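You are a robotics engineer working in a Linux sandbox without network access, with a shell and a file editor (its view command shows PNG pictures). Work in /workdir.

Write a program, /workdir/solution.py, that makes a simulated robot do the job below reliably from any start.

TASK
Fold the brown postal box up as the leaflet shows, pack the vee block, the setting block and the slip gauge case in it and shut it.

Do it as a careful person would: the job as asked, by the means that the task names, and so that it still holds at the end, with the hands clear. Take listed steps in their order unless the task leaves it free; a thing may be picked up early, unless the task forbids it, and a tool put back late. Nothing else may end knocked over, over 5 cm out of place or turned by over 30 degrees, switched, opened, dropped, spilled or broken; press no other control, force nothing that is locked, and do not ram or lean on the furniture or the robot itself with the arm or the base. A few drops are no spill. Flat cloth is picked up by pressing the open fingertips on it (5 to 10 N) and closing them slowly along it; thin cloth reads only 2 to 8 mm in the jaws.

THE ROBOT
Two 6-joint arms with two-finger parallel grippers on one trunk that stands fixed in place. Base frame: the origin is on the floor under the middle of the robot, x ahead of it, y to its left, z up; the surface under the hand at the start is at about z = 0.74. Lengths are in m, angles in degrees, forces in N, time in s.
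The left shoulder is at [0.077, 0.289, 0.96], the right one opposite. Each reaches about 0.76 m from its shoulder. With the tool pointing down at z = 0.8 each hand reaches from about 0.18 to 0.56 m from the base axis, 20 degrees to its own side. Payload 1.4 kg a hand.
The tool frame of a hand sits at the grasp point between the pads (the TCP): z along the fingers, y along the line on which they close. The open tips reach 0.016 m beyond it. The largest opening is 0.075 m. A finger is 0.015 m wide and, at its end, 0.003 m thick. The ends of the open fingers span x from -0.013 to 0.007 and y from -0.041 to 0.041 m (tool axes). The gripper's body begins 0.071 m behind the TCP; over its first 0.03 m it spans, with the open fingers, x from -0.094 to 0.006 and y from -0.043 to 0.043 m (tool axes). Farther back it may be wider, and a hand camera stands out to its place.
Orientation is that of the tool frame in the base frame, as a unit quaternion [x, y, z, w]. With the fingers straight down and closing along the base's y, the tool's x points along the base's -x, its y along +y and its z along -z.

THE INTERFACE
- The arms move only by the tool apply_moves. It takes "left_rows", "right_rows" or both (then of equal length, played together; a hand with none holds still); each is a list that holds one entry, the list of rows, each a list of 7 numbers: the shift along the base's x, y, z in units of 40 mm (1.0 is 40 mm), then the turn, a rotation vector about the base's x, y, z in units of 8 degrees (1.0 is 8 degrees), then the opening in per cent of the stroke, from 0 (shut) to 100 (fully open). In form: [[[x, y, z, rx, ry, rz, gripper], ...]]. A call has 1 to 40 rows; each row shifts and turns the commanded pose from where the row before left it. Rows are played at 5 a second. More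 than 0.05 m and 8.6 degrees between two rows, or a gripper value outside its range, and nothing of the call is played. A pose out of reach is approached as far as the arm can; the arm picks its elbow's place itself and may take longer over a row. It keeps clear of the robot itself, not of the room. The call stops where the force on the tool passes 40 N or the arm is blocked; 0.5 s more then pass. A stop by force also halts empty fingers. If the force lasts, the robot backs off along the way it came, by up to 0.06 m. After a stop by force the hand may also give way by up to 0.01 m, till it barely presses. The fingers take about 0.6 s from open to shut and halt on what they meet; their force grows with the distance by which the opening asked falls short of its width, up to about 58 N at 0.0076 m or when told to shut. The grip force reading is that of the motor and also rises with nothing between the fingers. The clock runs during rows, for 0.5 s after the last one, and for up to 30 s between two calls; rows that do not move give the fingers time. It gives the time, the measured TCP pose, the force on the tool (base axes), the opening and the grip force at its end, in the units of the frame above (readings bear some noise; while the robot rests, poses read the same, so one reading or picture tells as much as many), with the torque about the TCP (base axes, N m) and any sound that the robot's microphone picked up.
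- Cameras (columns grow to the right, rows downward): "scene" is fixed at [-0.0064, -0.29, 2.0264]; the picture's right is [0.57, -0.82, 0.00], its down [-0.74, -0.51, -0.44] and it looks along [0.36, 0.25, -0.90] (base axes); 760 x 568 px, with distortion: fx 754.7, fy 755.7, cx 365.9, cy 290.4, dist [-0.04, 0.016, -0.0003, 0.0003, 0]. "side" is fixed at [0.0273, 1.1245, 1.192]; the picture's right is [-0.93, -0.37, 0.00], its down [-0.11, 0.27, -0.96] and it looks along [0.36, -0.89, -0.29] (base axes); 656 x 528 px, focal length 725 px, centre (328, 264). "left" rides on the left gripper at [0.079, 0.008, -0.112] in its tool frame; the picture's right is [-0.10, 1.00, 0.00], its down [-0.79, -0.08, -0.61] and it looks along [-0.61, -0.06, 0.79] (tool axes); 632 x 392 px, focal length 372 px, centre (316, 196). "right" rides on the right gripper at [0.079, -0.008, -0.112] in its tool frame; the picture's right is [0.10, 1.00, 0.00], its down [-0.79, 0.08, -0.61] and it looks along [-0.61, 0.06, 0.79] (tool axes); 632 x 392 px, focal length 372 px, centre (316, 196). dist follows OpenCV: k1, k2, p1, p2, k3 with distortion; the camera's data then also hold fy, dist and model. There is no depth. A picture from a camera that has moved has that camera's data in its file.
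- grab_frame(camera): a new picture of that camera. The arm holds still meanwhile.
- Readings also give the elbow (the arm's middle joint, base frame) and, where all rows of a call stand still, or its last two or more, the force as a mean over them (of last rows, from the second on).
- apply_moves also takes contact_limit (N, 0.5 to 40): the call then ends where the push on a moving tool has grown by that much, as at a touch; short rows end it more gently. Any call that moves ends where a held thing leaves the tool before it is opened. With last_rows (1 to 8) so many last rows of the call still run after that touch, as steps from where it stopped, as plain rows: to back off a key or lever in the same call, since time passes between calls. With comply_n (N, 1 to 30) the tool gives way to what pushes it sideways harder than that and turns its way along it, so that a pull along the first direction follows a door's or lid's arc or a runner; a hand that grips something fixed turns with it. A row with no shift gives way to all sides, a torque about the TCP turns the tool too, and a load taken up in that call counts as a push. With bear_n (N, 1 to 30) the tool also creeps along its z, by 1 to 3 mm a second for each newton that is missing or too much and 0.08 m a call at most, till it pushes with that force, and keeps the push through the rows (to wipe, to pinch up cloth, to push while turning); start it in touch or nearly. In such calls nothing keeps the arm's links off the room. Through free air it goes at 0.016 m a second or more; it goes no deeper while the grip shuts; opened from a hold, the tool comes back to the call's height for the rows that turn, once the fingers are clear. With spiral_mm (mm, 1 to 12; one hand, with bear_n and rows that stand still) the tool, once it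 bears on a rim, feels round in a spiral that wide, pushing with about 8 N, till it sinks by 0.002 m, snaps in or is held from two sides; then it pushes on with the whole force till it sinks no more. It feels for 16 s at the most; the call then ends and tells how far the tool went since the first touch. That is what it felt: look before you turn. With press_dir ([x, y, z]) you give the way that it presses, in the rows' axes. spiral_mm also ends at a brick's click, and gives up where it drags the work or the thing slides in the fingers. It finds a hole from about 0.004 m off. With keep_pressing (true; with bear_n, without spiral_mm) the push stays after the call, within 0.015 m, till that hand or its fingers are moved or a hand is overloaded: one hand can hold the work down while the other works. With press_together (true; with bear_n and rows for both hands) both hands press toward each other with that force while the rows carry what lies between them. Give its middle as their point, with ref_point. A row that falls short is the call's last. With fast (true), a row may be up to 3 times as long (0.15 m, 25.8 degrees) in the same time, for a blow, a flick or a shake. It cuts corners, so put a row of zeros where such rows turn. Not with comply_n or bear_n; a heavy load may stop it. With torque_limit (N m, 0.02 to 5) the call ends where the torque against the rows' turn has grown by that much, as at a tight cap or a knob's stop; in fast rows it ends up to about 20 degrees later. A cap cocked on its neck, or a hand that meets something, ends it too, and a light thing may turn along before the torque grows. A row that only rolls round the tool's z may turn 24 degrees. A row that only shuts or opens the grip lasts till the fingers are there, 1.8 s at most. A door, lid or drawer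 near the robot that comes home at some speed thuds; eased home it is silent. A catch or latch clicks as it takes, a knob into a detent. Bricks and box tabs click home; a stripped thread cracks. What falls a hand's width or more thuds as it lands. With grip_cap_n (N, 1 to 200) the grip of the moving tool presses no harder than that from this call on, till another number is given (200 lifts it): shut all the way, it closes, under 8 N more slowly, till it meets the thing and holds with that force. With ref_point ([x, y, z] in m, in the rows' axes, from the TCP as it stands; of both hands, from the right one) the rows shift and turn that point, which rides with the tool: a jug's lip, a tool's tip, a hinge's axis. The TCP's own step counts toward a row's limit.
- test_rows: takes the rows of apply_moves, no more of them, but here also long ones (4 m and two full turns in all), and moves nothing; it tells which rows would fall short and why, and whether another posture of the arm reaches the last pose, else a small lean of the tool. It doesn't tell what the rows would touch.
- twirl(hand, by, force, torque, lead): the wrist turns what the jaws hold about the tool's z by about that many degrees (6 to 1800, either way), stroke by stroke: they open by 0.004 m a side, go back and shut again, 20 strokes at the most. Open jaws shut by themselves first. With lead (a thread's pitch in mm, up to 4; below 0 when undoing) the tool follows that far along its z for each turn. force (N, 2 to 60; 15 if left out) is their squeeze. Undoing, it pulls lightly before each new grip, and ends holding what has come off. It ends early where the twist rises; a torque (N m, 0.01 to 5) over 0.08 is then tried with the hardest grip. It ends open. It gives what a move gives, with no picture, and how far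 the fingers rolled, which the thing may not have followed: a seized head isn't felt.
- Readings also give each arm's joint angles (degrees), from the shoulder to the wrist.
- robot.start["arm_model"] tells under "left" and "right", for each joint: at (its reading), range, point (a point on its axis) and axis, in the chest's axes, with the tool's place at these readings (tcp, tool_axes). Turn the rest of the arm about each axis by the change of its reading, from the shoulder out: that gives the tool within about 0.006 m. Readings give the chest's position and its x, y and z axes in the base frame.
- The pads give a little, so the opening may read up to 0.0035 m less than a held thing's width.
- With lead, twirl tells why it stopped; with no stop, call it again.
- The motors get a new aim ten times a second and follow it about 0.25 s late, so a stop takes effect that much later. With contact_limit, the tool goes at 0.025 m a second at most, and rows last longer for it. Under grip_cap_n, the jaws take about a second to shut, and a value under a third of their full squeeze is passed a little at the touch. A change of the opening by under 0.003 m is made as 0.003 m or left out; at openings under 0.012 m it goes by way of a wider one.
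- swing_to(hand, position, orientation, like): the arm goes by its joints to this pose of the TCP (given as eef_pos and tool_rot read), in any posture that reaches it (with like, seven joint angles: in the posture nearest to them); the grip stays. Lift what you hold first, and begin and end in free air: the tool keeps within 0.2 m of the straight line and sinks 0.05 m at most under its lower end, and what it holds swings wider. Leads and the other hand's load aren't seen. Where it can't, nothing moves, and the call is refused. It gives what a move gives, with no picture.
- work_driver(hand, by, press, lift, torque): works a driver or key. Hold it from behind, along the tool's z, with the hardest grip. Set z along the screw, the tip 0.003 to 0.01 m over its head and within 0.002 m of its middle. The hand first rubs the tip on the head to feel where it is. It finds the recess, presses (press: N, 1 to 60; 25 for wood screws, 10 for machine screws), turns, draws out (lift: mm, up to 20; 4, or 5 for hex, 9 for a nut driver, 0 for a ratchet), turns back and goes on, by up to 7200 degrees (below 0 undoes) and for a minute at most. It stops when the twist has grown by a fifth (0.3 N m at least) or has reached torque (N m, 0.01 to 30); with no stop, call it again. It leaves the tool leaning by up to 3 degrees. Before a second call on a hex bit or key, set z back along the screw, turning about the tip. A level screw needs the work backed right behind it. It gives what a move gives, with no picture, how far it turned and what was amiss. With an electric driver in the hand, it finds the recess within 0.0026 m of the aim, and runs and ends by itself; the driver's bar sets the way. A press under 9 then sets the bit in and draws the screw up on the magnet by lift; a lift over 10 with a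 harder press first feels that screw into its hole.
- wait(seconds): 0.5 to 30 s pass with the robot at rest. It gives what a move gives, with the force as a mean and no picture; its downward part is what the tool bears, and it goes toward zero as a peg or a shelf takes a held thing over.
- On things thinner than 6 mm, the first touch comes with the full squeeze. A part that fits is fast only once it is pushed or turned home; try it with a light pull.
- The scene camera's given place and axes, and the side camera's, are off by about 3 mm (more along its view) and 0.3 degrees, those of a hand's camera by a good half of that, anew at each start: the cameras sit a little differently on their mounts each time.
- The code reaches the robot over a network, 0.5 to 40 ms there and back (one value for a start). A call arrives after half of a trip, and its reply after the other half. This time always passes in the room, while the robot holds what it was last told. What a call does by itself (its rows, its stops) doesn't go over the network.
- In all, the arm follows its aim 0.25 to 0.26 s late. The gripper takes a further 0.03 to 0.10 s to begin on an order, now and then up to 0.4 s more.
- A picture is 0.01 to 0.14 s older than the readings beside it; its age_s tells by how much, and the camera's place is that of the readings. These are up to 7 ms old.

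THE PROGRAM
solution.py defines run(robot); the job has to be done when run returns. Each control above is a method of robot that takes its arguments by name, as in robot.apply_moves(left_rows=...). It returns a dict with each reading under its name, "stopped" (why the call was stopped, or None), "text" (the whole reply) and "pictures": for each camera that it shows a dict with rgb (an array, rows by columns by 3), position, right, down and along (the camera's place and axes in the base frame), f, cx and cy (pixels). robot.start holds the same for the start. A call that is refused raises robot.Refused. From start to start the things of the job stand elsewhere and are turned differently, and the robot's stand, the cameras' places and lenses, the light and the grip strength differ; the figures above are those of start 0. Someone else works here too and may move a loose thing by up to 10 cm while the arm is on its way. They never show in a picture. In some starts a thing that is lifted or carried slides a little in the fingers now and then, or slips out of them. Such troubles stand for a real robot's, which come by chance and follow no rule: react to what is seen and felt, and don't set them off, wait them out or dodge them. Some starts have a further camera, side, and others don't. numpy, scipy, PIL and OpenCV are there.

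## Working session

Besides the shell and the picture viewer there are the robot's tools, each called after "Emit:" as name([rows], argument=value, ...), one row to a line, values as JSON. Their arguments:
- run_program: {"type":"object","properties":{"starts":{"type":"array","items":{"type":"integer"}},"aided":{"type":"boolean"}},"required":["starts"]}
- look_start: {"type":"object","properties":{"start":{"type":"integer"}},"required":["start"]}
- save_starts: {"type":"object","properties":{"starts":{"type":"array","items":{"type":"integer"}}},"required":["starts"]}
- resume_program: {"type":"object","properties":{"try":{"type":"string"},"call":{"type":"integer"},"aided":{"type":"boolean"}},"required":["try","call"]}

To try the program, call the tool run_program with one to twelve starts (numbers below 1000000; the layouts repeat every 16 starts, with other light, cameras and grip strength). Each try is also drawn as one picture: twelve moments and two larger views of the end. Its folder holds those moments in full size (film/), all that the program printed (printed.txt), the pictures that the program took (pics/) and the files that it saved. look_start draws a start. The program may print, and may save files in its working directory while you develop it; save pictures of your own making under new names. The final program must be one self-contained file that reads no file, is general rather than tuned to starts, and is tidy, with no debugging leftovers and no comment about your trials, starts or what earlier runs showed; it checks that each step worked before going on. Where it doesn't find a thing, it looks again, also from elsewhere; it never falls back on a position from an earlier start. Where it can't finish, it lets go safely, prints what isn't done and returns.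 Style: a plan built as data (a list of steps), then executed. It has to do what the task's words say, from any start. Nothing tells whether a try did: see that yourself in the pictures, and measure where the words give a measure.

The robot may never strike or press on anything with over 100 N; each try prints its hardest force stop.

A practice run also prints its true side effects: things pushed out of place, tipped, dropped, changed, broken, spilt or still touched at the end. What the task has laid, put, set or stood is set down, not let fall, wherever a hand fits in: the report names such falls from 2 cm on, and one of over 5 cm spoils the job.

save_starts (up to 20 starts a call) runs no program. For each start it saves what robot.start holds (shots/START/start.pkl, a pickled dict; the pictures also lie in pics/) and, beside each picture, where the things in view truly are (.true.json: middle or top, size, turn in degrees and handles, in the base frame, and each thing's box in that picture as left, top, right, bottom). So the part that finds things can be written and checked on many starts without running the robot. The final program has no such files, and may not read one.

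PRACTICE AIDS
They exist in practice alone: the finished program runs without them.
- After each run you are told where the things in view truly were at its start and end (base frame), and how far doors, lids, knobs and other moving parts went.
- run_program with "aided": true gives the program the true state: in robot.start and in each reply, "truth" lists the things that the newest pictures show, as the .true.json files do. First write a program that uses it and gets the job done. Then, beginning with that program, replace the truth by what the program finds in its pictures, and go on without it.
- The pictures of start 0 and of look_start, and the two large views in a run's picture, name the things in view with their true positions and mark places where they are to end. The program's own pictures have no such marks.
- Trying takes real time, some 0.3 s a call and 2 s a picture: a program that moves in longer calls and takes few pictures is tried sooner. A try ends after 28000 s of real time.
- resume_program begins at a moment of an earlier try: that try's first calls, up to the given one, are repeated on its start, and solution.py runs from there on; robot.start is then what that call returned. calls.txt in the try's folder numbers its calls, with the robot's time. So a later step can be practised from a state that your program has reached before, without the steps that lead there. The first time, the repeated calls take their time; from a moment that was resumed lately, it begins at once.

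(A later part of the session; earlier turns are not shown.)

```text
truly, at the end (base frame, m): brown postal box middle [0.449, 0.07, 0.741], turned -15.0 degrees; vee block middle [0.484, 0.035, 0.755], turned -101.0 degrees; brown postal box inside top [0.45, 0.072, 0.743], turned -15.0 degrees; setting block middle [0.419, 0.047, 0.753], turned 168.0 degrees; slip gauge case middle [0.459, 0.105, 0.754], turned -14.0 degrees; brown postal box left back ear middle [0.409, 0.151, 0.759], turned to 89.4 degrees (shut 90.0, open 0.0); brown postal box back wall middle [0.467, 0.141, 0.761], turned to 86.9 degrees (shut 90.0, open 0.0); brown postal box left lid wing middle [0.377, 0.094, 0.762], turned to 94.5 degrees (shut 90.0, open 0.0); brown postal box left side middle [0.371, 0.091, 0.761], turned to 92.0 degrees (shut 90.0, open 0.0); brown postal box wall top middle [0.432, 0.004, 0.779], turned to 89.6 degrees (shut 90.0, open 0.0); brown postal box lid middle [0.451, 0.077, 0.777], turned to 95.5 degrees (shut 90.0, open 0.0); brown postal box left front ear middle [0.376, 0.019, 0.759], turned to 89.5 degrees (shut 90.0, open 0.0); brown postal box front wall middle [0.431, 0.001, 0.761], turned to 89.2 degrees (shut 90.0, open 0.0); brown postal box right back ear middle [0.524, 0.122, 0.759], turned to 89.4 degrees (shut 90.0, open 0.0); brown postal box inner wall middle [0.433, 0.008, 0.761], turned to 89.4 degrees (shut 90.0, open 0.0); brown postal box lid flap middle [0.434, 0.012, 0.759], turned to 83.8 degrees (shut 90.0, open 0.0)
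truly, parts that move: brown postal box left side turns from 90 (shut) to 0 (open) degrees: 0 at the start, 0 to 148.6 on the way, 92 at the end; brown postal box left back ear turns from 90 (shut) to 0 (open) degrees: 0 at the start, -38 to 89.4 on the way, 89.4 at the end; brown postal box left front ear turns from 90 (shut) to 0 (open) degrees: 0 at the start, -39.3 to 91.2 on the way, 89.5 at the end; brown postal box back wall turns from 90 (shut) to 0 (open) degrees: -0 at the start, -0.2 to 90.7 on the way, 86.9 at the end; brown postal box front wall turns from 90 (shut) to 0 (open) degrees: -0 at the start, -0 to 90.7 on the way, 89.2 at the end; brown postal box wall top turns from 90 (shut) to 0 (open) degrees: 0 at the start, 0 to 97.9 on the way, 89.6 at the end; brown postal box right front ear turns from 90 (shut) to 0 (open) degrees: 0 at the start, -30.2 to 119.6 on the way, 89.5 at the end; brown postal box inner wall turns from 90 (shut) to 0 (open) degrees: 0 at the start, 0 to 112.7 on the way, 89.4 at the end
roll the inner wall over: the inner wall did not come down

start 820011: the program ran to its end; ended at 1221 s after 560 calls; force stops 0; side effects: none; picture: runs/202_start820011/film.png
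truly, at the start (base frame, m): brown postal box middle [0.358, 0.062, 0.741], turned -75.0 degrees; vee block middle [0.449, -0.068, 0.752], turned 95.0 degrees; brown postal box inside top [0.36, 0.063, 0.743], turned -75.0 degrees; setting block middle [0.509, -0.147, 0.75], turned 166.0 degrees; slip gauge case middle [0.603, -0.093, 0.751], turned 35.0 degrees; brown postal box left side middle [0.332, 0.159, 0.741], turned to 0.0 degrees (shut 90.0, open 0.0); brown postal box left front ear middle [0.244, 0.135, 0.741], turned to 0.0 degrees (shut 90.0, open 0.0); brown postal box front wall middle [0.271, 0.039, 0.741], turned to -0.0 degrees (shut 90.0, open 0.0); brown postal box wall top middle [0.249, 0.033, 0.741], turned to 0.0 degrees (shut 90.0, open 0.0); brown postal box left back ear middle [0.419, 0.183, 0.741], turned to 0.0 degrees (shut 90.0, open 0.0); brown postal box inner wall middle [0.228, 0.027, 0.741], turned to 0.0 degrees (shut 90.0, open 0.0); brown postal box back wall middle [0.446, 0.086, 0.741], turned to -0.0 degrees (shut 90.0, open 0.0); brown postal box right front ear middle [0.296, -0.059, 0.741], turned to 0.0 degrees (shut 90.0, open 0.0); brown postal box right side middle [0.385, -0.035, 0.741], turned to 0.0 degrees (shut 90.0, open 0.0); brown postal box right back ear middle [0.472, -0.011, 0.741], turned to 0.0 degrees (shut 90.0, open 0.0); brown postal box left lid wing middle [0.507, 0.197, 0.741], turned to 0.0 degrees (shut 90.0, open 0.0)
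truly, at the end (base frame, m): brown postal box middle [0.397, 0.071, 0.741], turned -13.0 degrees; vee block middle [0.428, 0.035, 0.755], turned 78.0 degrees; brown postal box inside top [0.397, 0.073, 0.743], turned -13.0 degrees; setting block middle [0.36, 0.05, 0.753], turned 167.0 degrees; slip gauge case middle [0.405, 0.104, 0.754], turned -12.0 degrees; brown postal box left back ear middle [0.355, 0.151, 0.759], turned to 89.4 degrees (shut 90.0, open 0.0); brown postal box back wall middle [0.413, 0.142, 0.761], turned to 87.0 degrees (shut 90.0, open 0.0); brown postal box left lid wing middle [0.325, 0.093, 0.762], turned to 96.6 degrees (shut 90.0, open 0.0); brown postal box left side middle [0.318, 0.089, 0.761], turned to 92.0 degrees (shut 90.0, open 0.0); brown postal box right back ear middle [0.47, 0.125, 0.76], turned to 89.3 degrees (shut 90.0, open 0.0); brown postal box wall top middle [0.382, 0.004, 0.779], turned to 92.4 degrees (shut 90.0, open 0.0); brown postal box lid middle [0.399, 0.078, 0.776], turned to 95.9 degrees (shut 90.0, open 0.0); brown postal box front wall middle [0.381, 0.001, 0.761], turned to 89.2 degrees (shut 90.0, open 0.0); brown postal box left front ear middle [0.326, 0.017, 0.759], turned to 89.5 degrees (shut 90.0, open 0.0); brown postal box inner wall middle [0.383, 0.008, 0.76], turned to 86.6 degrees (shut 90.0, open 0.0); brown postal box lid flap middle [0.384, 0.013, 0.758], turned to 83.4 degrees (shut 90.0, open 0.0)
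truly, parts that move: brown postal box left side turns from 90 (shut) to 0 (open) degrees: 0 at the start, 0 to 148.7 on the way, 92 at the end; brown postal box left front ear turns from 90 (shut) to 0 (open) degrees: 0 at the start, -40.5 to 93.1 on the way, 89.5 at the end; brown postal box front wall turns from 90 (shut) to 0 (open) degrees: -0 at the start, -0.1 to 90.7 on the way, 89.2 at the end; brown postal box wall top turns from 90 (shut) to 0 (open) degrees: 0 at the start, 0 to 97.9 on the way, 92.4 at the end; brown postal box left back ear turns from 90 (shut) to 0 (open) degrees: 0 at the start, -33.2 to 89.4 on the way, 89.4 at the end; brown postal box inner wall turns from 90 (shut) to 0 (open) degrees: 0 at the start, 0 to 112.6 on the way, 86.6 at the end; brown postal box back wall turns from 90 (shut) to 0 (open) degrees: -0 at the start, -0.1 to 90.7 on the way, 87 at the end; brown postal box right front ear turns from 90 (shut) to 0 (open) degrees: 0 at the start, -36.1 to 93.1 on the way, 89.5 at the end
```

```bash
cd /workdir; ls runs | tail -15; ls runs/202_start48067; cat runs/202_start48067/printed.txt | tail -20; tail -8 runs/202_start48067/calls.txt | cut -c1-300; diff solution.py dev/old/run199/solution.py && echo same; wc solution.py
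```

```text
198_start48153
198_start48171
198_start48189
202_start310007
202_start310013
202_start310014
202_start310015
202_start310018
202_start48067
202_start70016
202_start820004
202_start820008
202_start820010
202_start820011
202_start820021
calls.txt
film
film.png
pics
printed.txt
solution.py
248 586.8 s apply_moves
249 586.8 s grab_frame
250 591.0 s apply_moves
251 594.9 s apply_moves
252 597.5 s apply_moves
253 597.5 s grab_frame
254 597.5 s grab_frame
255 597.6 s grab_frame
same
  2376  15442 123088 solution.py
```

```bash
cd /workdir; ls -la --time-style=full-iso runs/202_start48067 runs/202_start48067/pics | tail -14; for d in runs/202_start*; do echo $d $(ls -t --time-style=+%T -l $d/pics | sed -n 2p | awk '{print $6}') $(ls -tr --time-style=+%T -l $d/pics | sed -n 2p | awk '{print $6}') $(tail -1 $d/calls.txt); done; grep -n "while " solution.py
```

```text
-rw-r--r-- 1 agent agent    199 1970-01-01 00:00:00.000000000 +0000 279_left.json
-rw-r--r-- 1 agent agent 277143 1970-01-01 00:00:00.000000000 +0000 279_left.png
-rw-r--r-- 1 agent agent    193 1970-01-01 00:00:00.000000000 +0000 280_right.json
-rw-r--r-- 1 agent agent 371823 1970-01-01 00:00:00.000000000 +0000 280_right.png
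-rw-r--r-- 1 agent agent    274 1970-01-01 00:00:00.000000000 +0000 281_scene.json
-rw-r--r-- 1 agent agent 502549 1970-01-01 00:00:00.000000000 +0000 281_scene.png
-rw-r--r-- 1 agent agent    201 1970-01-01 00:00:00.000000000 +0000 283_left.json
-rw-r--r-- 1 agent agent 264254 1970-01-01 00:00:00.000000000 +0000 283_left.png
-rw-r--r-- 1 agent agent    274 1970-01-01 00:00:00.000000000 +0000 287_scene.json
-rw-r--r-- 1 agent agent 504575 1970-01-01 00:00:00.000000000 +0000 287_scene.png
-rw-r--r-- 1 agent agent    197 1970-01-01 00:00:00.000000000 +0000 288_left.json
-rw-r--r-- 1 agent agent 274273 1970-01-01 00:00:00.000000000 +0000 288_left.png
-rw-r--r-- 1 agent agent    194 1970-01-01 00:00:00.000000000 +0000 289_right.json
-rw-r--r-- 1 agent agent 372362 1970-01-01 00:00:00.000000000 +0000 289_right.png
runs/202_start310007 00:00:00 00:00:00 645 1366.4 s grab_frame
runs/202_start310013 00:00:00 00:00:00 706 1440.7 s grab_frame
runs/202_start310014 00:00:00 00:00:00 522 1134.1 s grab_frame
runs/202_start310015 00:00:00 00:00:00 498 1105.9 s grab_frame
runs/202_start310018 00:00:00 00:00:00 591 1300.8 s grab_frame
runs/202_start48067 00:00:00 00:00:00 255 597.6 s grab_frame
runs/202_start70016 00:00:00 00:00:00 528 1240.6 s grab_frame
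runs/202_start820004 00:00:00 00:00:00 527 1199.3 s grab_frame
runs/202_start820008 00:00:00 00:00:00 519 1139.8 s grab_frame
runs/202_start820010 00:00:00 00:00:00 611 1369.8 s grab_frame
runs/202_start820011 00:00:00 00:00:00 560 1221.3 s grab_frame
runs/202_start820021 00:00:00 00:00:00 661 1382.9 s grab_frame
96:                while (value := score(x + step)) > best:
301:    while name is not None and name != crease:
852:    while True:
1143:        while way:
1251:        while True:
1256:            while chain[-1] != 1:
1524:    """Sweep an ear round with one finger while the other keeps outside the side, then squeeze the two flat together."""
1547:    """Lead the inner wall with one finger, while the other keeps outside the front, through stages of (front, top, inner,
1842:        while (pose := find_blank(views, self.world.table)) is None:
2365:        while not step.done(packer) and packer.attempts[step.what] < step.tries:
```

View /workdir/runs/202_start48067/film.png

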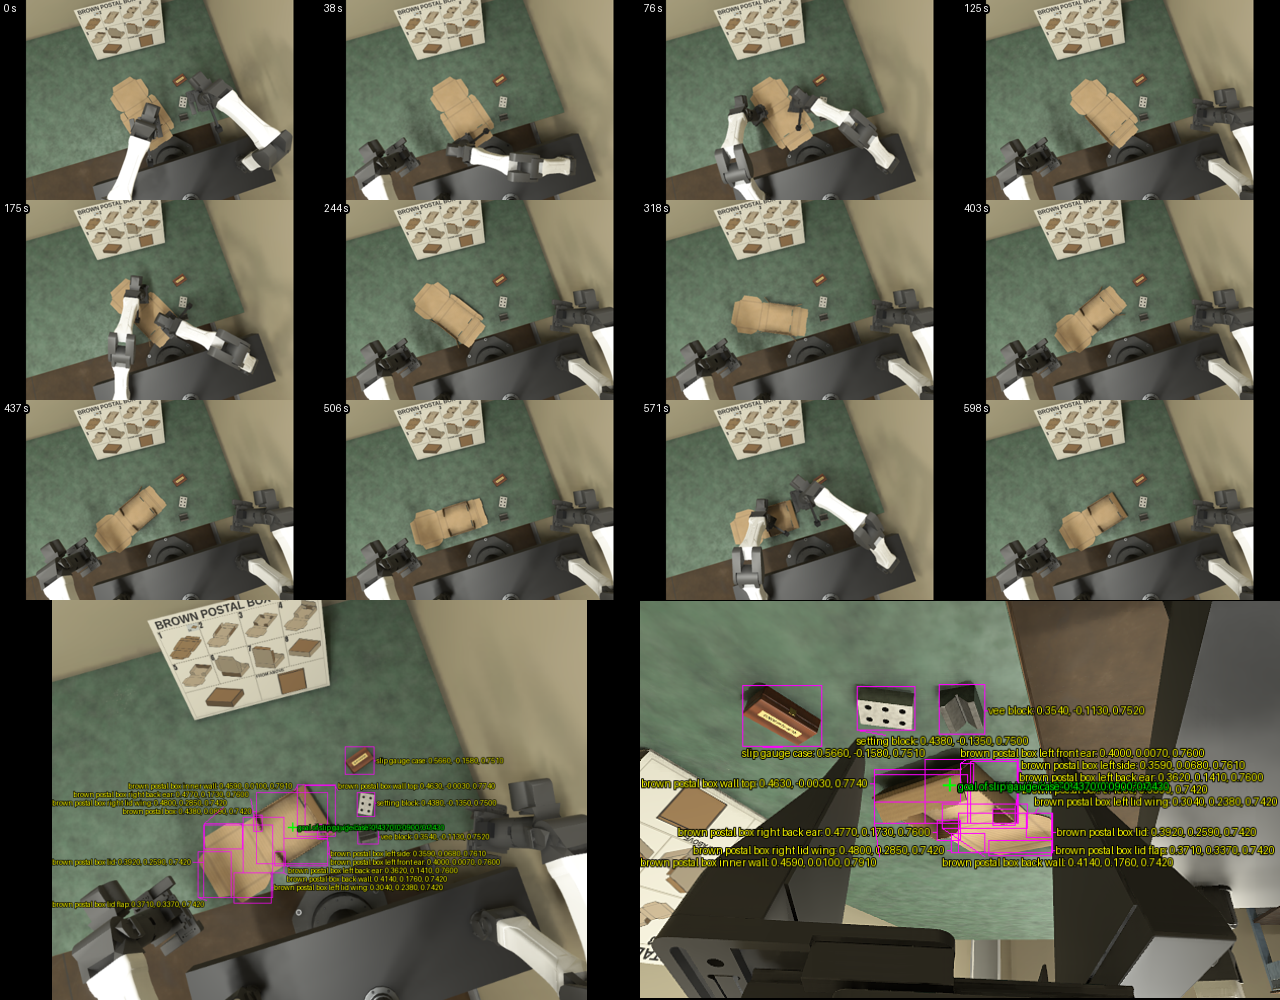

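```bash
cd /workdir; sed -n '84,102p;846,868p;1136,1152p;1246,1268p' solution.py
```

```text
def ramp(values, zero, one):
    return np.clip((values - zero) / (one - zero), 0, 1)


def climb(score, x, steps, halvings=3):
    """Climb to a top of the score, one coordinate at a time, in ever shorter steps."""
    x, best = np.array(x, float), score(x)
    for scale in 0.5 ** np.arange(halvings + 1):
        for _ in range(8):
            before = best
            for step in np.vstack([np.diag(steps), -np.diag(steps)]) * scale:
                while (value := score(x + step)) > best:
                    x, best = x + step, value
            if best == before:
                break
    return best, x




def find_items(view, shapes, allowed, level, known):
    """Where a view shows items, at allowed places and on what lies there, and in which of their possible shapes.
    Each is likelier where it was known to be, and in its first shape."""
    found = {}
    while True:
        fits = []
        for name, item in [(name, item) for name in shapes if name not in found for item in shapes[name]]:
            marks = item_marks(view, item, 1.4 * (view.t[2] - TABLE_Z))
            _, _, stats, middles = cv2.connectedComponentsWithStats(np.uint8(marks * view.clear > 0.5))
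            for place, size in zip(view.on_table(middles, 0.018)[1:], stats[1:, cv2.CC_STAT_AREA]):
                usual = cv2.contourArea(view.outline(put(frame_at(*place, 0), item.corners()))) / 256
                steep = math.dist(view.t[:2], place) < max(0.3, 1.3 * (view.t[2] - TABLE_Z))
                if 0.25 * usual < size < 3 * usual and steep and allowed(place):
                    fit, pose = fit_item(view, item, place, level(place))
                    fit += 0.15 * (name in known and math.dist(pose[:2], known[name][:2]) < 0.025)
                    fits.append((fit - 0.06 * (item != shapes[name][0]), name, pose, item))
        fit, name, pose, item = max(fits, key=lambda entry: entry[0], default=(0, None, None, None))
        if fit < 0.68:
            return found
        found[name] = pose, item
        view.hide(put(frame_at(*pose), item.corners()))
        if partner is not None:
            gaps['other arm'] = arm_gaps(centres, told, partner)[:, None]
        return {name: 1000 * gap.min(-1) for name, gap in gaps.items()}

    def play(self, hand, way, **options):
        """Play rows of (joint angles, opening)."""
        arm, idle, self.mover = self.arms[hand], self.arms[other(hand)], hand
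        while way:
            rows = [arm.row(*step, 3 if 'fast' in options else 1) for step in way[:40]]
            self.take(self.robot.apply_moves(**{hand + '_rows': [rows]}, **options))
            stopped, held = self.reply['stopped'] or '', idle.key
            if stopped:
                arm.forget()
                idle.forget()
                if self.laden or 'left the tool' not in stopped:
                    raise Trouble(stopped)
                if held:
                                          *(arm.chain.limits + [0.1, -0.1]).T)])
        ends = room(nodes)
        keep = (ends > ROOMY) | (np.arange(len(nodes)) < 2)
        nodes, ends = nodes[keep], np.minimum(ends[keep] - 2, ROOMY)
        lengths = cdist(nodes, nodes, 'seuclidean', V=[0.3, 0.3, 0.3, 1, 1, 2]) + 0.3
        while True:
            total, before = dijkstra(lengths, indices=1, return_predecessors=True)
            if np.isinf(total[0]):
                raise Trouble(f'no free way for the {hand} hand')
            chain = [0]
            while chain[-1] != 1:
                chain.append(before[chain[-1]])
            for a, b in zip(chain, chain[1:]):
                s = np.linspace(0, 1, 5 + int(lengths[a, b] * 9))
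                need = np.minimum(np.minimum(ends[a] + 25 * s, ends[b] + 25 * (1 - s)), ROOMY)
                if (room(nodes[a] + s[:, None] * (nodes[b] - nodes[a])) < need).any():
                    lengths[a, b] = lengths[b, a] = 0
                    break
            else:
                return nodes[chain]

    def travel(self, hand, key):
        """Go to a key through free air."""
```

```bash
cd /workdir; grep -n "climb(\|least_squares(\|minimize(" solution.py | cut -c1-190
```

```text
89:def climb(score, x, steps, halvings=3):
837:    _, pose = max((climb(lambda pose: total(above, pose, faces) + total(beside, pose, solids), [*place, yaw], [0.006, 0.006, 0.2])
929:        top, state[free] = climb(part, state[free], np.r_[0.008, 0.008, 0.06, [0.2] * len(CREASES)][free], halvings)
```

Emit:
run_program(starts=[48067])

```text
start 48067: the program ran to its end; ended at 1210 s after 548 calls; force stops 0; side effects: none; picture: runs/203_start48067/film.png
truly, at the start (base frame, m): brown postal box middle [0.397, 0.093, 0.741], turned -73.0 degrees; vee block middle [0.354, -0.113, 0.752], turned 177.0 degrees; brown postal box inside top [0.398, 0.093, 0.743], turned -73.0 degrees; setting block middle [0.438, -0.135, 0.75], turned -26.0 degrees; slip gauge case middle [0.566, -0.158, 0.751], turned -71.0 degrees; brown postal box front wall middle [0.31, 0.066, 0.741], turned to -0.0 degrees (shut 90.0, open 0.0); brown postal box wall top middle [0.288, 0.06, 0.741], turned to -0.0 degrees (shut 90.0, open 0.0); brown postal box inner wall middle [0.267, 0.054, 0.741], turned to -0.0 degrees (shut 90.0, open 0.0); brown postal box left front ear middle [0.28, 0.162, 0.741], turned to -0.0 degrees (shut 90.0, open 0.0); brown postal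 box left side middle [0.368, 0.189, 0.741], turned to 0.0 degrees (shut 90.0, open 0.0); brown postal box right front ear middle [0.338, -0.03, 0.741], turned to 0.0 degrees (shut 90.0, open 0.0); brown postal box right side middle [0.426, -0.004, 0.741], turned to 0.0 degrees (shut 90.0, open 0.0); brown postal box back wall middle [0.484, 0.119, 0.741], turned to -0.0 degrees (shut 90.0, open 0.0); brown postal box left back ear middle [0.454, 0.215, 0.741], turned to 0.0 degrees (shut 90.0, open 0.0); brown postal box right back ear middle [0.512, 0.022, 0.741], turned to 0.0 degrees (shut 90.0, open 0.0); brown postal box lid middle [0.566, 0.143, 0.741], turned to -0.0 degrees (shut 90.0, open 0.0)
truly, at the end (base frame, m): brown postal box middle [0.441, 0.07, 0.741], turned -13.0 degrees; vee block middle [0.473, 0.042, 0.755], turned -13.0 degrees; brown postal box inside top [0.441, 0.071, 0.743], turned -13.0 degrees; setting block middle [0.407, 0.051, 0.753], turned -13.0 degrees; slip gauge case middle [0.451, 0.109, 0.754], turned -11.0 degrees; brown postal box left back ear middle [0.399, 0.149, 0.759], turned to 89.4 degrees (shut 90.0, open 0.0); brown postal box back wall middle [0.457, 0.14, 0.761], turned to 86.7 degrees (shut 90.0, open 0.0); brown postal box left lid wing middle [0.369, 0.091, 0.765], turned to 99.0 degrees (shut 90.0, open 0.0); brown postal box left side middle [0.362, 0.088, 0.761], turned to 92.0 degrees (shut 90.0, open 0.0); brown postal box wall top middle [0.426, 0.003, 0.779], turned to 89.4 degrees (shut 90.0, open 0.0); brown postal box lid middle [0.443, 0.077, 0.779], turned to 93.9 degrees (shut 90.0, open 0.0); brown postal box left front ear middle [0.37, 0.016, 0.759], turned to 89.5 degrees (shut 90.0, open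 0.0); brown postal box front wall middle [0.425, 0.0, 0.761], turned to 89.2 degrees (shut 90.0, open 0.0); brown postal box right back ear middle [0.515, 0.123, 0.76], turned to 89.2 degrees (shut 90.0, open 0.0); brown postal box inner wall middle [0.427, 0.006, 0.761], turned to 89.5 degrees (shut 90.0, open 0.0); brown postal box lid flap middle [0.428, 0.011, 0.763], turned to 85.4 degrees (shut 90.0, open 0.0)
truly, parts that move: brown postal box front wall turns from 90 (shut) to 0 (open) degrees: -0 at the start, -0 to 90.7 on the way, 89.2 at the end; brown postal box wall top turns from 90 (shut) to 0 (open) degrees: -0 at the start, -0 to 97.9 on the way, 89.4 at the end; brown postal box inner wall turns from 90 (shut) to 0 (open) degrees: -0 at the start, -0 to 114 on the way, 89.5 at the end; brown postal box left front ear turns from 90 (shut) to 0 (open) degrees: -0 at the start, -40.6 to 90.5 on the way, 89.5 at the end; brown postal box left side turns from 90 (shut) to 0 (open) degrees: 0 at the start, 0 to 149.1 on the way, 92 at the end; brown postal box right front ear turns from 90 (shut) to 0 (open) degrees: 0 at the start, -38.1 to 91 on the way, 89.5 at the end; brown postal box right side turns from 90 (shut) to 0 (open) degrees: 0 at the start, 0 to 151.1 on the way, 89.6 at the end; brown postal box back wall turns from 90 (shut) to 0 (open) degrees: -0 at the start, -0.2 to 90.7 on the way, 86.7 at the end
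pack the vee block: stopped in row 8 (left hand): the held thing left the tool; the commanded pose is now the measured one
```

View /workdir/runs/203_start48067/film.png

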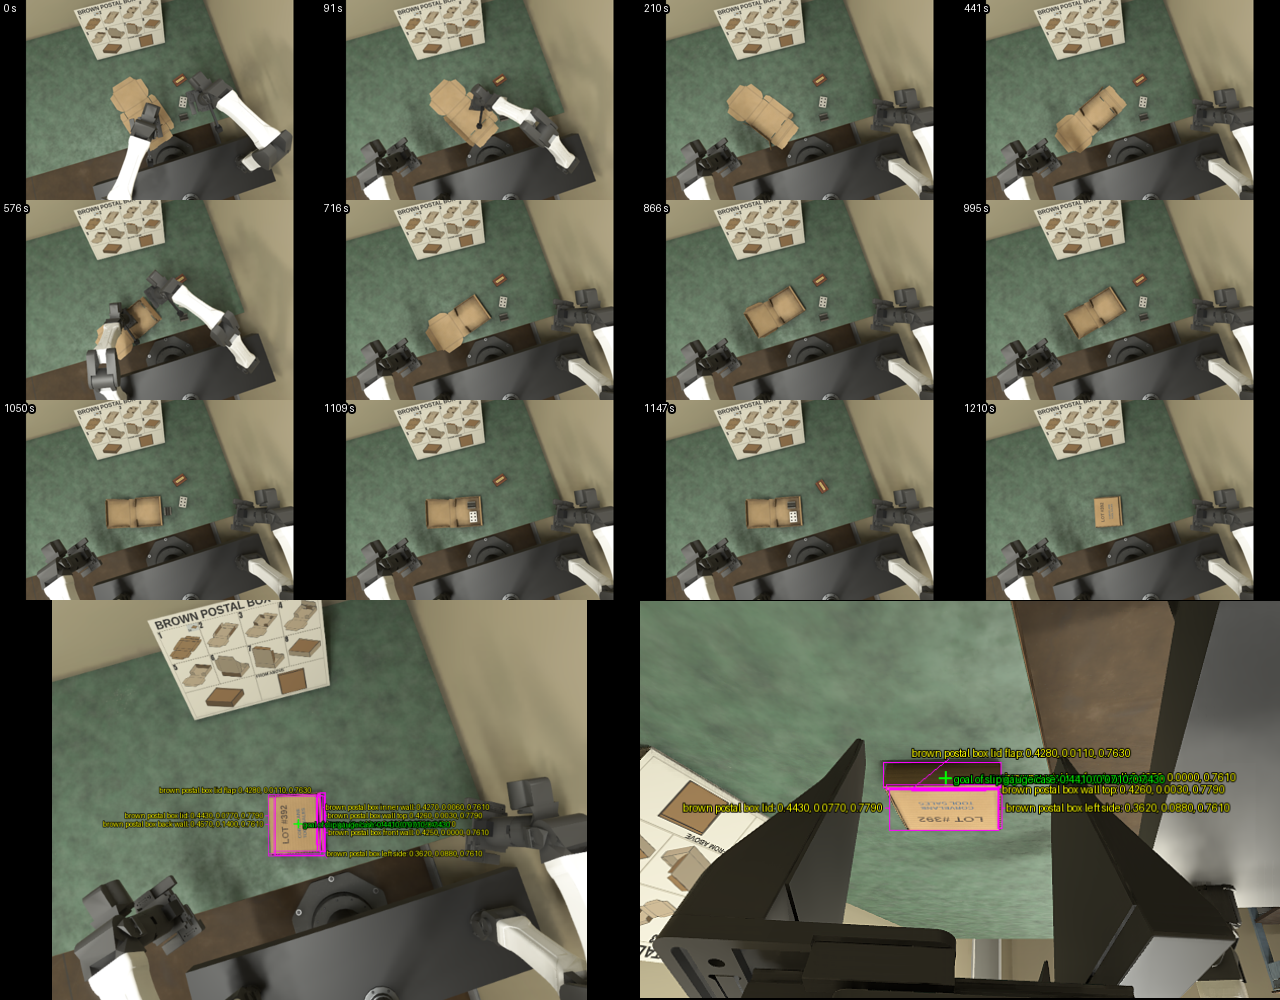

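```bash
cd /workdir; diff solution.py dev/old/run199/solution.py && echo same; cat runs/203_start48067/printed.txt; sed -n '822,842p;895,940p' solution.py
```

```text
same
pack the vee block: stopped in row 8 (left hand): the held thing left the tool; the commanded pose is now the measured one
def fit_item(view, item, place, height):
    """How well, and at which (x, y, yaw, height) near a place, an item fits the view. Its upright faces mirror
    their surroundings, so they need only be dark."""
    marks, faces = item_marks(view, item, math.dist(view.t, [*place, TABLE_Z])) * view.clear, item.faces()
    solids = np.concatenate([faces, faces * [1, 1, 0]], 1)

    def total(layer, pose, parts):
        return view.total(layer, put(frame_at(*pose, height), parts))

    def mean(layer, weight, pose, parts):
        return total(layer * weight, pose, parts) / (total(weight, pose, parts) + 1)
    ground = view.card if height else view.table
    darker = np.log(mean(np.exp(3 * view.light), ground * view.clear, [*place, 0], solids * [3, 3, 1]) + 1) / 3 - view.light
    dark = view.clear * ramp(darker, 0.3, 0.6) * (0.55 - 0.3 * view.table * (item.colour == 'wood'))
    above, beside = 2 * marks - view.clear, 2 * np.maximum(marks, dark) - view.clear
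    _, pose = max((climb(lambda pose: total(above, pose, faces) + total(beside, pose, solids), [*place, yaw], [0.006, 0.006, 0.2])
                   for yaw in rad([0, 45, 90, 135])), key=lambda top: top[0])
    hulls = item.corners()[None], item.corners()[None] * [1.6, 1.6, 1]
    inner, outer = (np.array([cv2.contourArea(view.outline(put(frame_at(*pose, height), hull[0]))) / 256,
                              total(view.clear, pose, hull), total(marks, pose, hull)]) for hull in hulls)
    seen, (_, around, spill) = inner[1] / (inner[0] + 1), (outer - inner) / (outer[0] - inner[0] + 1)
        return covered, np.clip(slant @ self.rays[:, covered], 1 / depths.max(), 1 / depths.min())

    def __call__(self, panels):
        nearest, which = np.zeros(len(self.card)), np.zeros(len(self.card), int)
        for i, corners in enumerate(panels, 1):
            covered, near = self.nearness(corners.tobytes())
            ahead = near > nearest[covered]
            nearest[covered[ahead]], which[covered[ahead]] = near[ahead], i
        level = np.bincount(which, self.card * self.light) / (np.bincount(which, self.card) + 1e-9)
        uneven = 0.8 * ramp(np.abs(self.light - level[which]), 0.12, 0.4)
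        return (self.evidence - self.card * uneven) @ (which > 0)


def measure_box(views, table, before, after, lost):
    """The box's (x, y, yaw, creases) that best explain the views, after work that was to take it from one state to another."""
    likenesses, changed = [Likeness(view, table) for view in views], after != before
    changed[:3] = False

    def score(state):
        state = settled(state)
        panels = slabs(state[:3], dict(zip(CREASES, deg(state[3:]))))
        surprise = np.sqrt(np.abs(deg(state - after))[3:] / 5 + 0.2) @ np.where(changed, 1, 4)[3:]
        sunk = max(TABLE_Z - 0.002 - min(corners[:, 2].min() for corners in panels), 0)
        overbent = np.maximum(np.abs(deg(state[3:]) - 27) - 77, 0).sum()
        turned = np.interp(deg(abs(state[2] - after[2])), [0, 120, 140], [0, 6, 300])
        return sum(likeness(panels) for likeness in likenesses) - 10 * (surprise + overbent + turned) - 30000 * sunk

    def polish(state, free, halvings):
        free = np.flatnonzero(free)
        state = state.copy()

        def part(values):
            state[free] = values
            return score(state)
        top, state[free] = climb(part, state[free], np.r_[0.008, 0.008, 0.06, [0.2] * len(CREASES)][free], halvings)
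        return top, state

    def best(states, free, halvings):
        return max((polish(state, free, halvings) for state in states), key=lambda top: top[0])[1]

    def jumped(state, x, y, turn):
        middle = np.vstack(slabs((0, 0, state[2]), dict(zip(CREASES, deg(state[3:]))))).mean(0)
        return np.r_[state[:2] + (middle - Rz(turn) @ middle)[:2] + [x, y], state[2] + rad(turn), state[3:]]

    def mixes(pose):
        change = np.abs(after - before) * changed
```

```bash
cd /workdir; grep -n "def outline" -A14 solution.py; grep -n "def project" -A14 solution.py; sed -n '872,896p;940,975p' solution.py; grep -n "measure_box(" -B22 -A12 solution.py | tail -45; sed -n '2352,2376p' solution.py
```

```text
429:    def outline(self, corners):
430-        """The outline of a convex solid, in sixteenths of a pixel."""
431-        return cv2.convexHull(np.int32(np.clip(self.project(corners), -2000, 2000) * 16))
432-
433-    def hide(self, corners):
434-        """Take what lies behind a convex solid as unseen."""
435-        ahead = corners[(corners - self.t) @ self.R[:, 2] > 0.04]
436-        if len(ahead):
437-            cv2.fillConvexPoly(self.clear, self.outline(ahead), 0, shift=4)
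438-
439-    def total(self, layer, solids):
440-        """The sum of a layer over the pixels that these convex solids cover."""
441-        outlines = [self.outline(corners) for corners in solids]
442-        low, high = (np.clip(end(np.vstack(outlines)[:, 0], 0) // 16 + more, 0, self.size) for end, more in ((np.min, 0), (np.max, 2)))
443-        cover = np.zeros((high - low)[::-1] + 1, np.uint8)
--
772:def outline(points):
773-    return cv2.approxPolyDP(cv2.convexHull(np.float32(points)), CELL, True)[:, 0].astype(float)
774-
775-
776-def find_table(views):
777-    """The outline of the table's top."""
778-    green = cv2.morphologyEx(np.uint8(from_above(views, lambda view: view.table) > 0.5), cv2.MORPH_OPEN, np.ones((7, 7)))
779-    if green.sum() < 5000:
780-        raise Trouble('the table is not in sight')
781-    return outline(GROUND[green > 0][:, :2])
782-
783-
784-def find_blank(views, table):
785-    depth = np.max([inside(hull, PATCH) for hull in HULLS], axis=0)
786-    pattern = np.select([depth > 0.02, depth > -0.001, depth > -0.02], [0.5, 1, -1])
406:    def project(self, points):
407-        d = (np.asarray(points) - self.t) @ self.R
408-        depth = np.maximum(d[..., 2], 1e-3)
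409-        x, y = d[..., 0] / depth, d[..., 1] / depth
410-        k1, k2, p1, p2, k3 = self.dist
411-        r2 = np.minimum(x * x + y * y, 1.5)
412-        k = 1 + r2 * (k1 + r2 * (k2 + r2 * k3))
413-        return np.stack([x * k + 2 * p1 * x * y + p2 * (r2 + 2 * x * x),
414-                         y * k + p1 * (r2 + 2 * y * y) + 2 * p2 * x * y], -1) * self.f + self.c
415-
416-    def rays(self, pixels):
417-        lens = np.array([[self.f[0], 0, self.c[0]], [0, self.f[1], self.c[1]], [0, 0, 1]])
418-        xy = cv2.undistortPoints(np.array(pixels, float).reshape(-1, 1, 2), lens, self.dist)[:, 0]
419-        return np.c_[xy, np.ones(len(xy))] @ self.R.T
420-
    """How well a state of the box explains a view: card within its outline, and each panel evenly lit."""

    def __init__(self, view, table):
        step = max(2, round(view.f[0] / (view.t[2] - TABLE_Z) / 600))
        near = cv2.dilate(np.uint8(view.card * view.clear > 0.5), np.ones((16 * step,) * 2)) * view.clear
        pixels = np.argwhere(near[::step, ::step])[:, ::-1] * step
        pixels = np.minimum(pixels + np.random.default_rng(0).integers(step, size=pixels.shape), view.size - 1)
        pixels = np.vstack([view.size // 2, pixels])
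        self.view, at = view, tuple(pixels.T[::-1])
        self.card, self.light = view.card[at], view.light[at]
        self.evidence = (self.card - view.table[at]) * (inside(table, view.on_table(pixels)) > 0.005)
        keep = (np.abs(self.evidence) > 0.2) | (np.arange(len(pixels)) == 0)
        self.card, self.light, self.evidence = self.card[keep], self.light[keep], self.evidence[keep]
        self.pixels, self.rays = np.float32(np.c_[pixels, np.ones(len(pixels))][keep].T), np.float32(view.rays(pixels[keep]).T)
        self.nearness = lru_cache(200)(self.nearness)

    def nearness(self, slab):
        """Which pixels a panel covers, and one over its distance there."""
        corners = np.frombuffer(slab).reshape(-1, 3)
        hull = np.insert(self.view.outline(corners)[:, 0] / 16, 2, 1, 1)
        covered = np.flatnonzero((np.float32(np.cross(hull, np.roll(hull, -1, 0))) @ self.pixels).min(0) > 0)
        normal, depths = corners[1] - corners[0], (corners - self.view.t) @ self.view.R[:, 2]
        slant = normal / (normal @ (corners.mean(0) - self.view.t) + 1e-15)
        return covered, np.clip(slant @ self.rays[:, covered], 1 / depths.max(), 1 / depths.min())

        change = np.abs(after - before) * changed
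        creases = product(*map(np.unique, np.linspace(after, np.where(change >= np.sort(change)[-3], before, after), 5).T[3:]))
        return sorted((np.r_[pose, mix] for mix in creases), key=score)[-2:]

    place = np.arange(len(after)) < 3
    guesses = np.unique([*np.linspace(before, after, 3), *mixes(after[:3])], axis=0)
    if lost:
        jumps = product(guesses, *[np.linspace(-0.12, 0.12, 5)] * 2, range(-75, 76, 25))
        guesses = sorted((jumped(*jump) for jump in jumps), key=score)[-12:]
    state = best([best([guess], place, 1) for guess in guesses], place | changed, 1)
    state = best([state, *mixes(state[:3]), np.where(place, state, after)], changed, 1)
    state = best([state], place | changed, 3)
    for i in np.flatnonzero(~place):
        state = max([state] + [np.where(np.arange(len(state)) == i, angle, state) for angle in rad(np.arange(-45, 121, 15))], key=score)
    return settled(best([state], place | changed | (np.abs(state - after) > 0.1), 2))


LAG = rad([0.35, 1.1, 0.8, 0.7, 0.75, 0.65])
STIFFNESS = np.array([80.0, 80, 80, 10, 10, 10])
ROOMY = 16


class Key(NamedTuple):
    """A pose on a hand's way: the point between the fingertips, the tool's axes, and how to get there."""
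    tip: np.ndarray
    R: np.ndarray
    opening: float
    push: np.ndarray = np.zeros(3)
    pace: float = 1.0
    pause: int = 0
    note: str = ''
    squeeze: float = 30.0

    def within(self, frame):
        R, t = frame
        return self._replace(tip=R @ self.tip + t, R=R @ self.R, push=R @ self.push)
912-
913-    def score(state):
914-        state = settled(state)
915-        panels = slabs(state[:3], dict(zip(CREASES, deg(state[3:]))))
916-        surprise = np.sqrt(np.abs(deg(state - after))[3:] / 5 + 0.2) @ np.where(changed, 1, 4)[3:]
917-        sunk = max(TABLE_Z - 0.002 - min(corners[:, 2].min() for corners in panels), 0)
918-        overbent = np.maximum(np.abs(deg(state[3:]) - 27) - 77, 0).sum()
919-        turned = np.interp(deg(abs(state[2] - after[2])), [0, 120, 140], [0, 6, 300])
920-        return sum(likeness(panels) for likeness in likenesses) - 10 * (surprise + overbent + turned) - 30000 * sunk
--
1900-            if seen >= set(names):
1901-                break
1902-            seen |= self.spot_items(self.search(place))
1903-        self.avoid(self.places)
1904-        self.park_both()
1905-        if not seen >= set(names):
1906-            raise Trouble(f'the {(set(names) - seen).pop()} is not in sight')
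1907-
1908-    def park_both(self):
1909-        for hand in HANDS:
1910-            self.park(hand)
1911-
1912-    def box_view(self, camera):
1913-        view = self.view(camera)
1914-        for name, place in self.places.items():
1915-            view.hide(put(frame_at(*place), 1.2 * self.item(name).corners()))
1916-        self.hide_leaflet(view)
1917-        return view
1918-
1919-    def measure(self, before, after, lost):
1920-        self.park_both()
1921-        views = [self.box_view(camera) for camera in CAMERAS]
1922:        state = measure_box(views, self.world.table, before, after, lost)
1923-        self.world.doubt(state, 0.003, np.where(state != before, 5, 1)[3:])
1924-        if self.world.fit(views, 0.08 + lost * min(0.04 * (self.failures + 1), 0.16)):
1925-            return True
1926-        self.world.doubt(np.r_[(state if lost else after)[:3], before[3:]], 0.003, 5)
1927-        return False
1928-
1929-    def level(self):
1930-        """Press the empty tray down, in case it has come to rest on its lid. Tells whether that was done."""
1931-        ways = levels(self.world.angles())
1932-        if 20 < self.world.angles()['back'] < 70 and len(self.loose()) == len(ITEMS):
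1933-            choice = self.choose(ways)
1934-            if choice.room > 0:
    try:
        step.do(packer)
    except troubles as trouble:
        print(f'{step.what}: {trouble}')
        with suppress(*troubles):
            packer.let_go()
            if packer.ready:
                packer.inspect(packer.state(**before), packer.state(**step.leaves))


def execute(packer, plan):
    """Do each step until it is seen to be done; before a new try, mend what it relies on. Returns the steps that are left."""
    for i, step in enumerate(plan):
        while not step.done(packer) and packer.attempts[step.what] < step.tries:
            if packer.attempts[step.what]:
                execute(packer, step.relies)
            attempt(packer, step)
        if step.vital and not step.done(packer):
            return plan[i:]
    return []


def run(robot):
    for step in execute(Packer(robot), PLAN):
        print('not done:', step.what)
```

```bash
cd /workdir; cat dev/evstart.py | head -50; for s in 310013 310007 820021; do echo == $s; cat runs/202_start$s/printed.txt | cut -c1-170; done; grep -n "class Survey" -A45 solution.py; nproc; free -g | head -2
```

```text
import sys; sys.path.insert(0,'/workdir/dev')
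from state import *
from state import _R
cv2.setNumThreads(1)
def one(s):
    r=_R(); r.start=util.start(s); b=Packer(r); T=list(util.truth(s).values()); o=[]; st=[]
    V=[b.view(c,r.start) for c in ('scene',*HANDS)]
    for v in V:
        m=(v.table>.9)&(v.clear>0); st+=[*v.cast,np.exp(np.median(v.light[m])),np.std(v.warm[m])]
    try: b.map_room(V[:1])
    except Trouble as e: return s,[str(e)],st
    p=find_blank(V,b.world.table); t=tthing(T)
    if p is None or math.dist(p[:2],t[:2])>.025: o.append('blank')
    b.world.reset(b.world.at['box'],t,[.008,.008,.05]); v=V[0]
    vis={k:v.total(v.clear,[c])/(cv2.contourArea(v.outline(c))/256+1) for k in ITEMS if tthing(T,k) is not None for c in [put(frame_at(*tthing(T,k)),ITEMS[k].corners()*1.3)]}
    seen=b.spot_items(v)
    for k in vis:
        if k in seen and math.dist(b.places[k][:2],tthing(T,k)[:2])>.03: o.append('wrong %s vis %.1f'%(k,vis[k]))
        if k not in seen and vis[k]>.95: o.append('miss '+k)
    if not b.leaflet: o.append('no leaflet')
    return s,o,st
if __name__=='__main__':
    from multiprocessing import get_context
    S=[s for s in sorted(map(int,os.listdir('/workdir/shots'))) if s>40000]
    with get_context('fork').Pool(2) as p: R=p.map(one,S)
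    print(len(R),[(s,o) for s,o,_ in R if o]); A=np.array([r[2] for r in R]); np.set_printoptions(precision=2)
    for f in (np.min,np.median,np.max): print(f(A,0))
    print([S[i] for i in A.argmin(0)],[S[i] for i in A.argmax(0)])
== 310013
find the blank and the items: the vee block is not in sight
find the blank and the items: the vee block is not in sight
turn the wing+ in: stopped in row 7 (right hand): the force on the tool passed its limit at 40 N (the readings are from after the stop); the commanded pose is now the mea
== 310007
find the blank and the items: the setting block is not in sight
pack the setting block: stopped in row 4 (right hand): the held thing left the tool; the commanded pose is now the measured one
pack the slip gauge case: the slip gauge case has been moved
== 820021
find the blank and the items: the setting block is not in sight
roll the inner wall over: the right hand fell short
2182:class Survey(NamedTuple):
2183-    what: str
2184-    leaves: dict = {}
2185-    relies: tuple = ()
2186-    tries: int = 3
2187-    vital: bool = True
2188-
2189-    def done(self, packer):
2190-        return packer.ready
2191-
2192-    def do(self, packer):
2193-        packer.survey()
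2194-
2195-
2196-class Fold(NamedTuple):
2197-    """Work on creases: how, with the box turned how, held where, the angles that it leaves, and those that it must.
2198-    Where the pictures can't tell all, `times` gives how often it has to be done at the least."""
2199-    what: str
2200-    ways: Callable
2201-    yaws: tuple
2202-    pin: Callable
2203-    leaves: dict
2204-    needs: Callable
2205-    lying: dict = {}
2206-    relies: tuple = ()
2207-    tries: int = 8
2208-    vital: bool = True
2209-    times: Callable = lambda packer: 0
2210-
2211-    def done(self, packer):
2212-        return packer.attempts[self.what] >= self.times(packer) and self.needs(packer.world.angles())
2213-
2214-    def do(self, packer):
2215-        def ways():
2216-            return self.ways(packer.world.angles())
2217-        holds = self.pin and self.pin()
2218-        choice = packer.station(self.yaws, lambda frame: packer.choose(ways(), holds, frame=frame, angles=self.lying))
2219-        before, after = packer.state(), packer.state(**self.leaves)
2220-        packer.work(ways, choice, outcome=after)
2221-        packer.inspect(before, after)
2222-
2223-
2224-class Fetch(NamedTuple):
2225-    what: str
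2226-    name: str
2227-    leaves: dict = {}
2
               total        used        free      shared  buff/cache   available
Mem:               3           0           3           0           0           3
```

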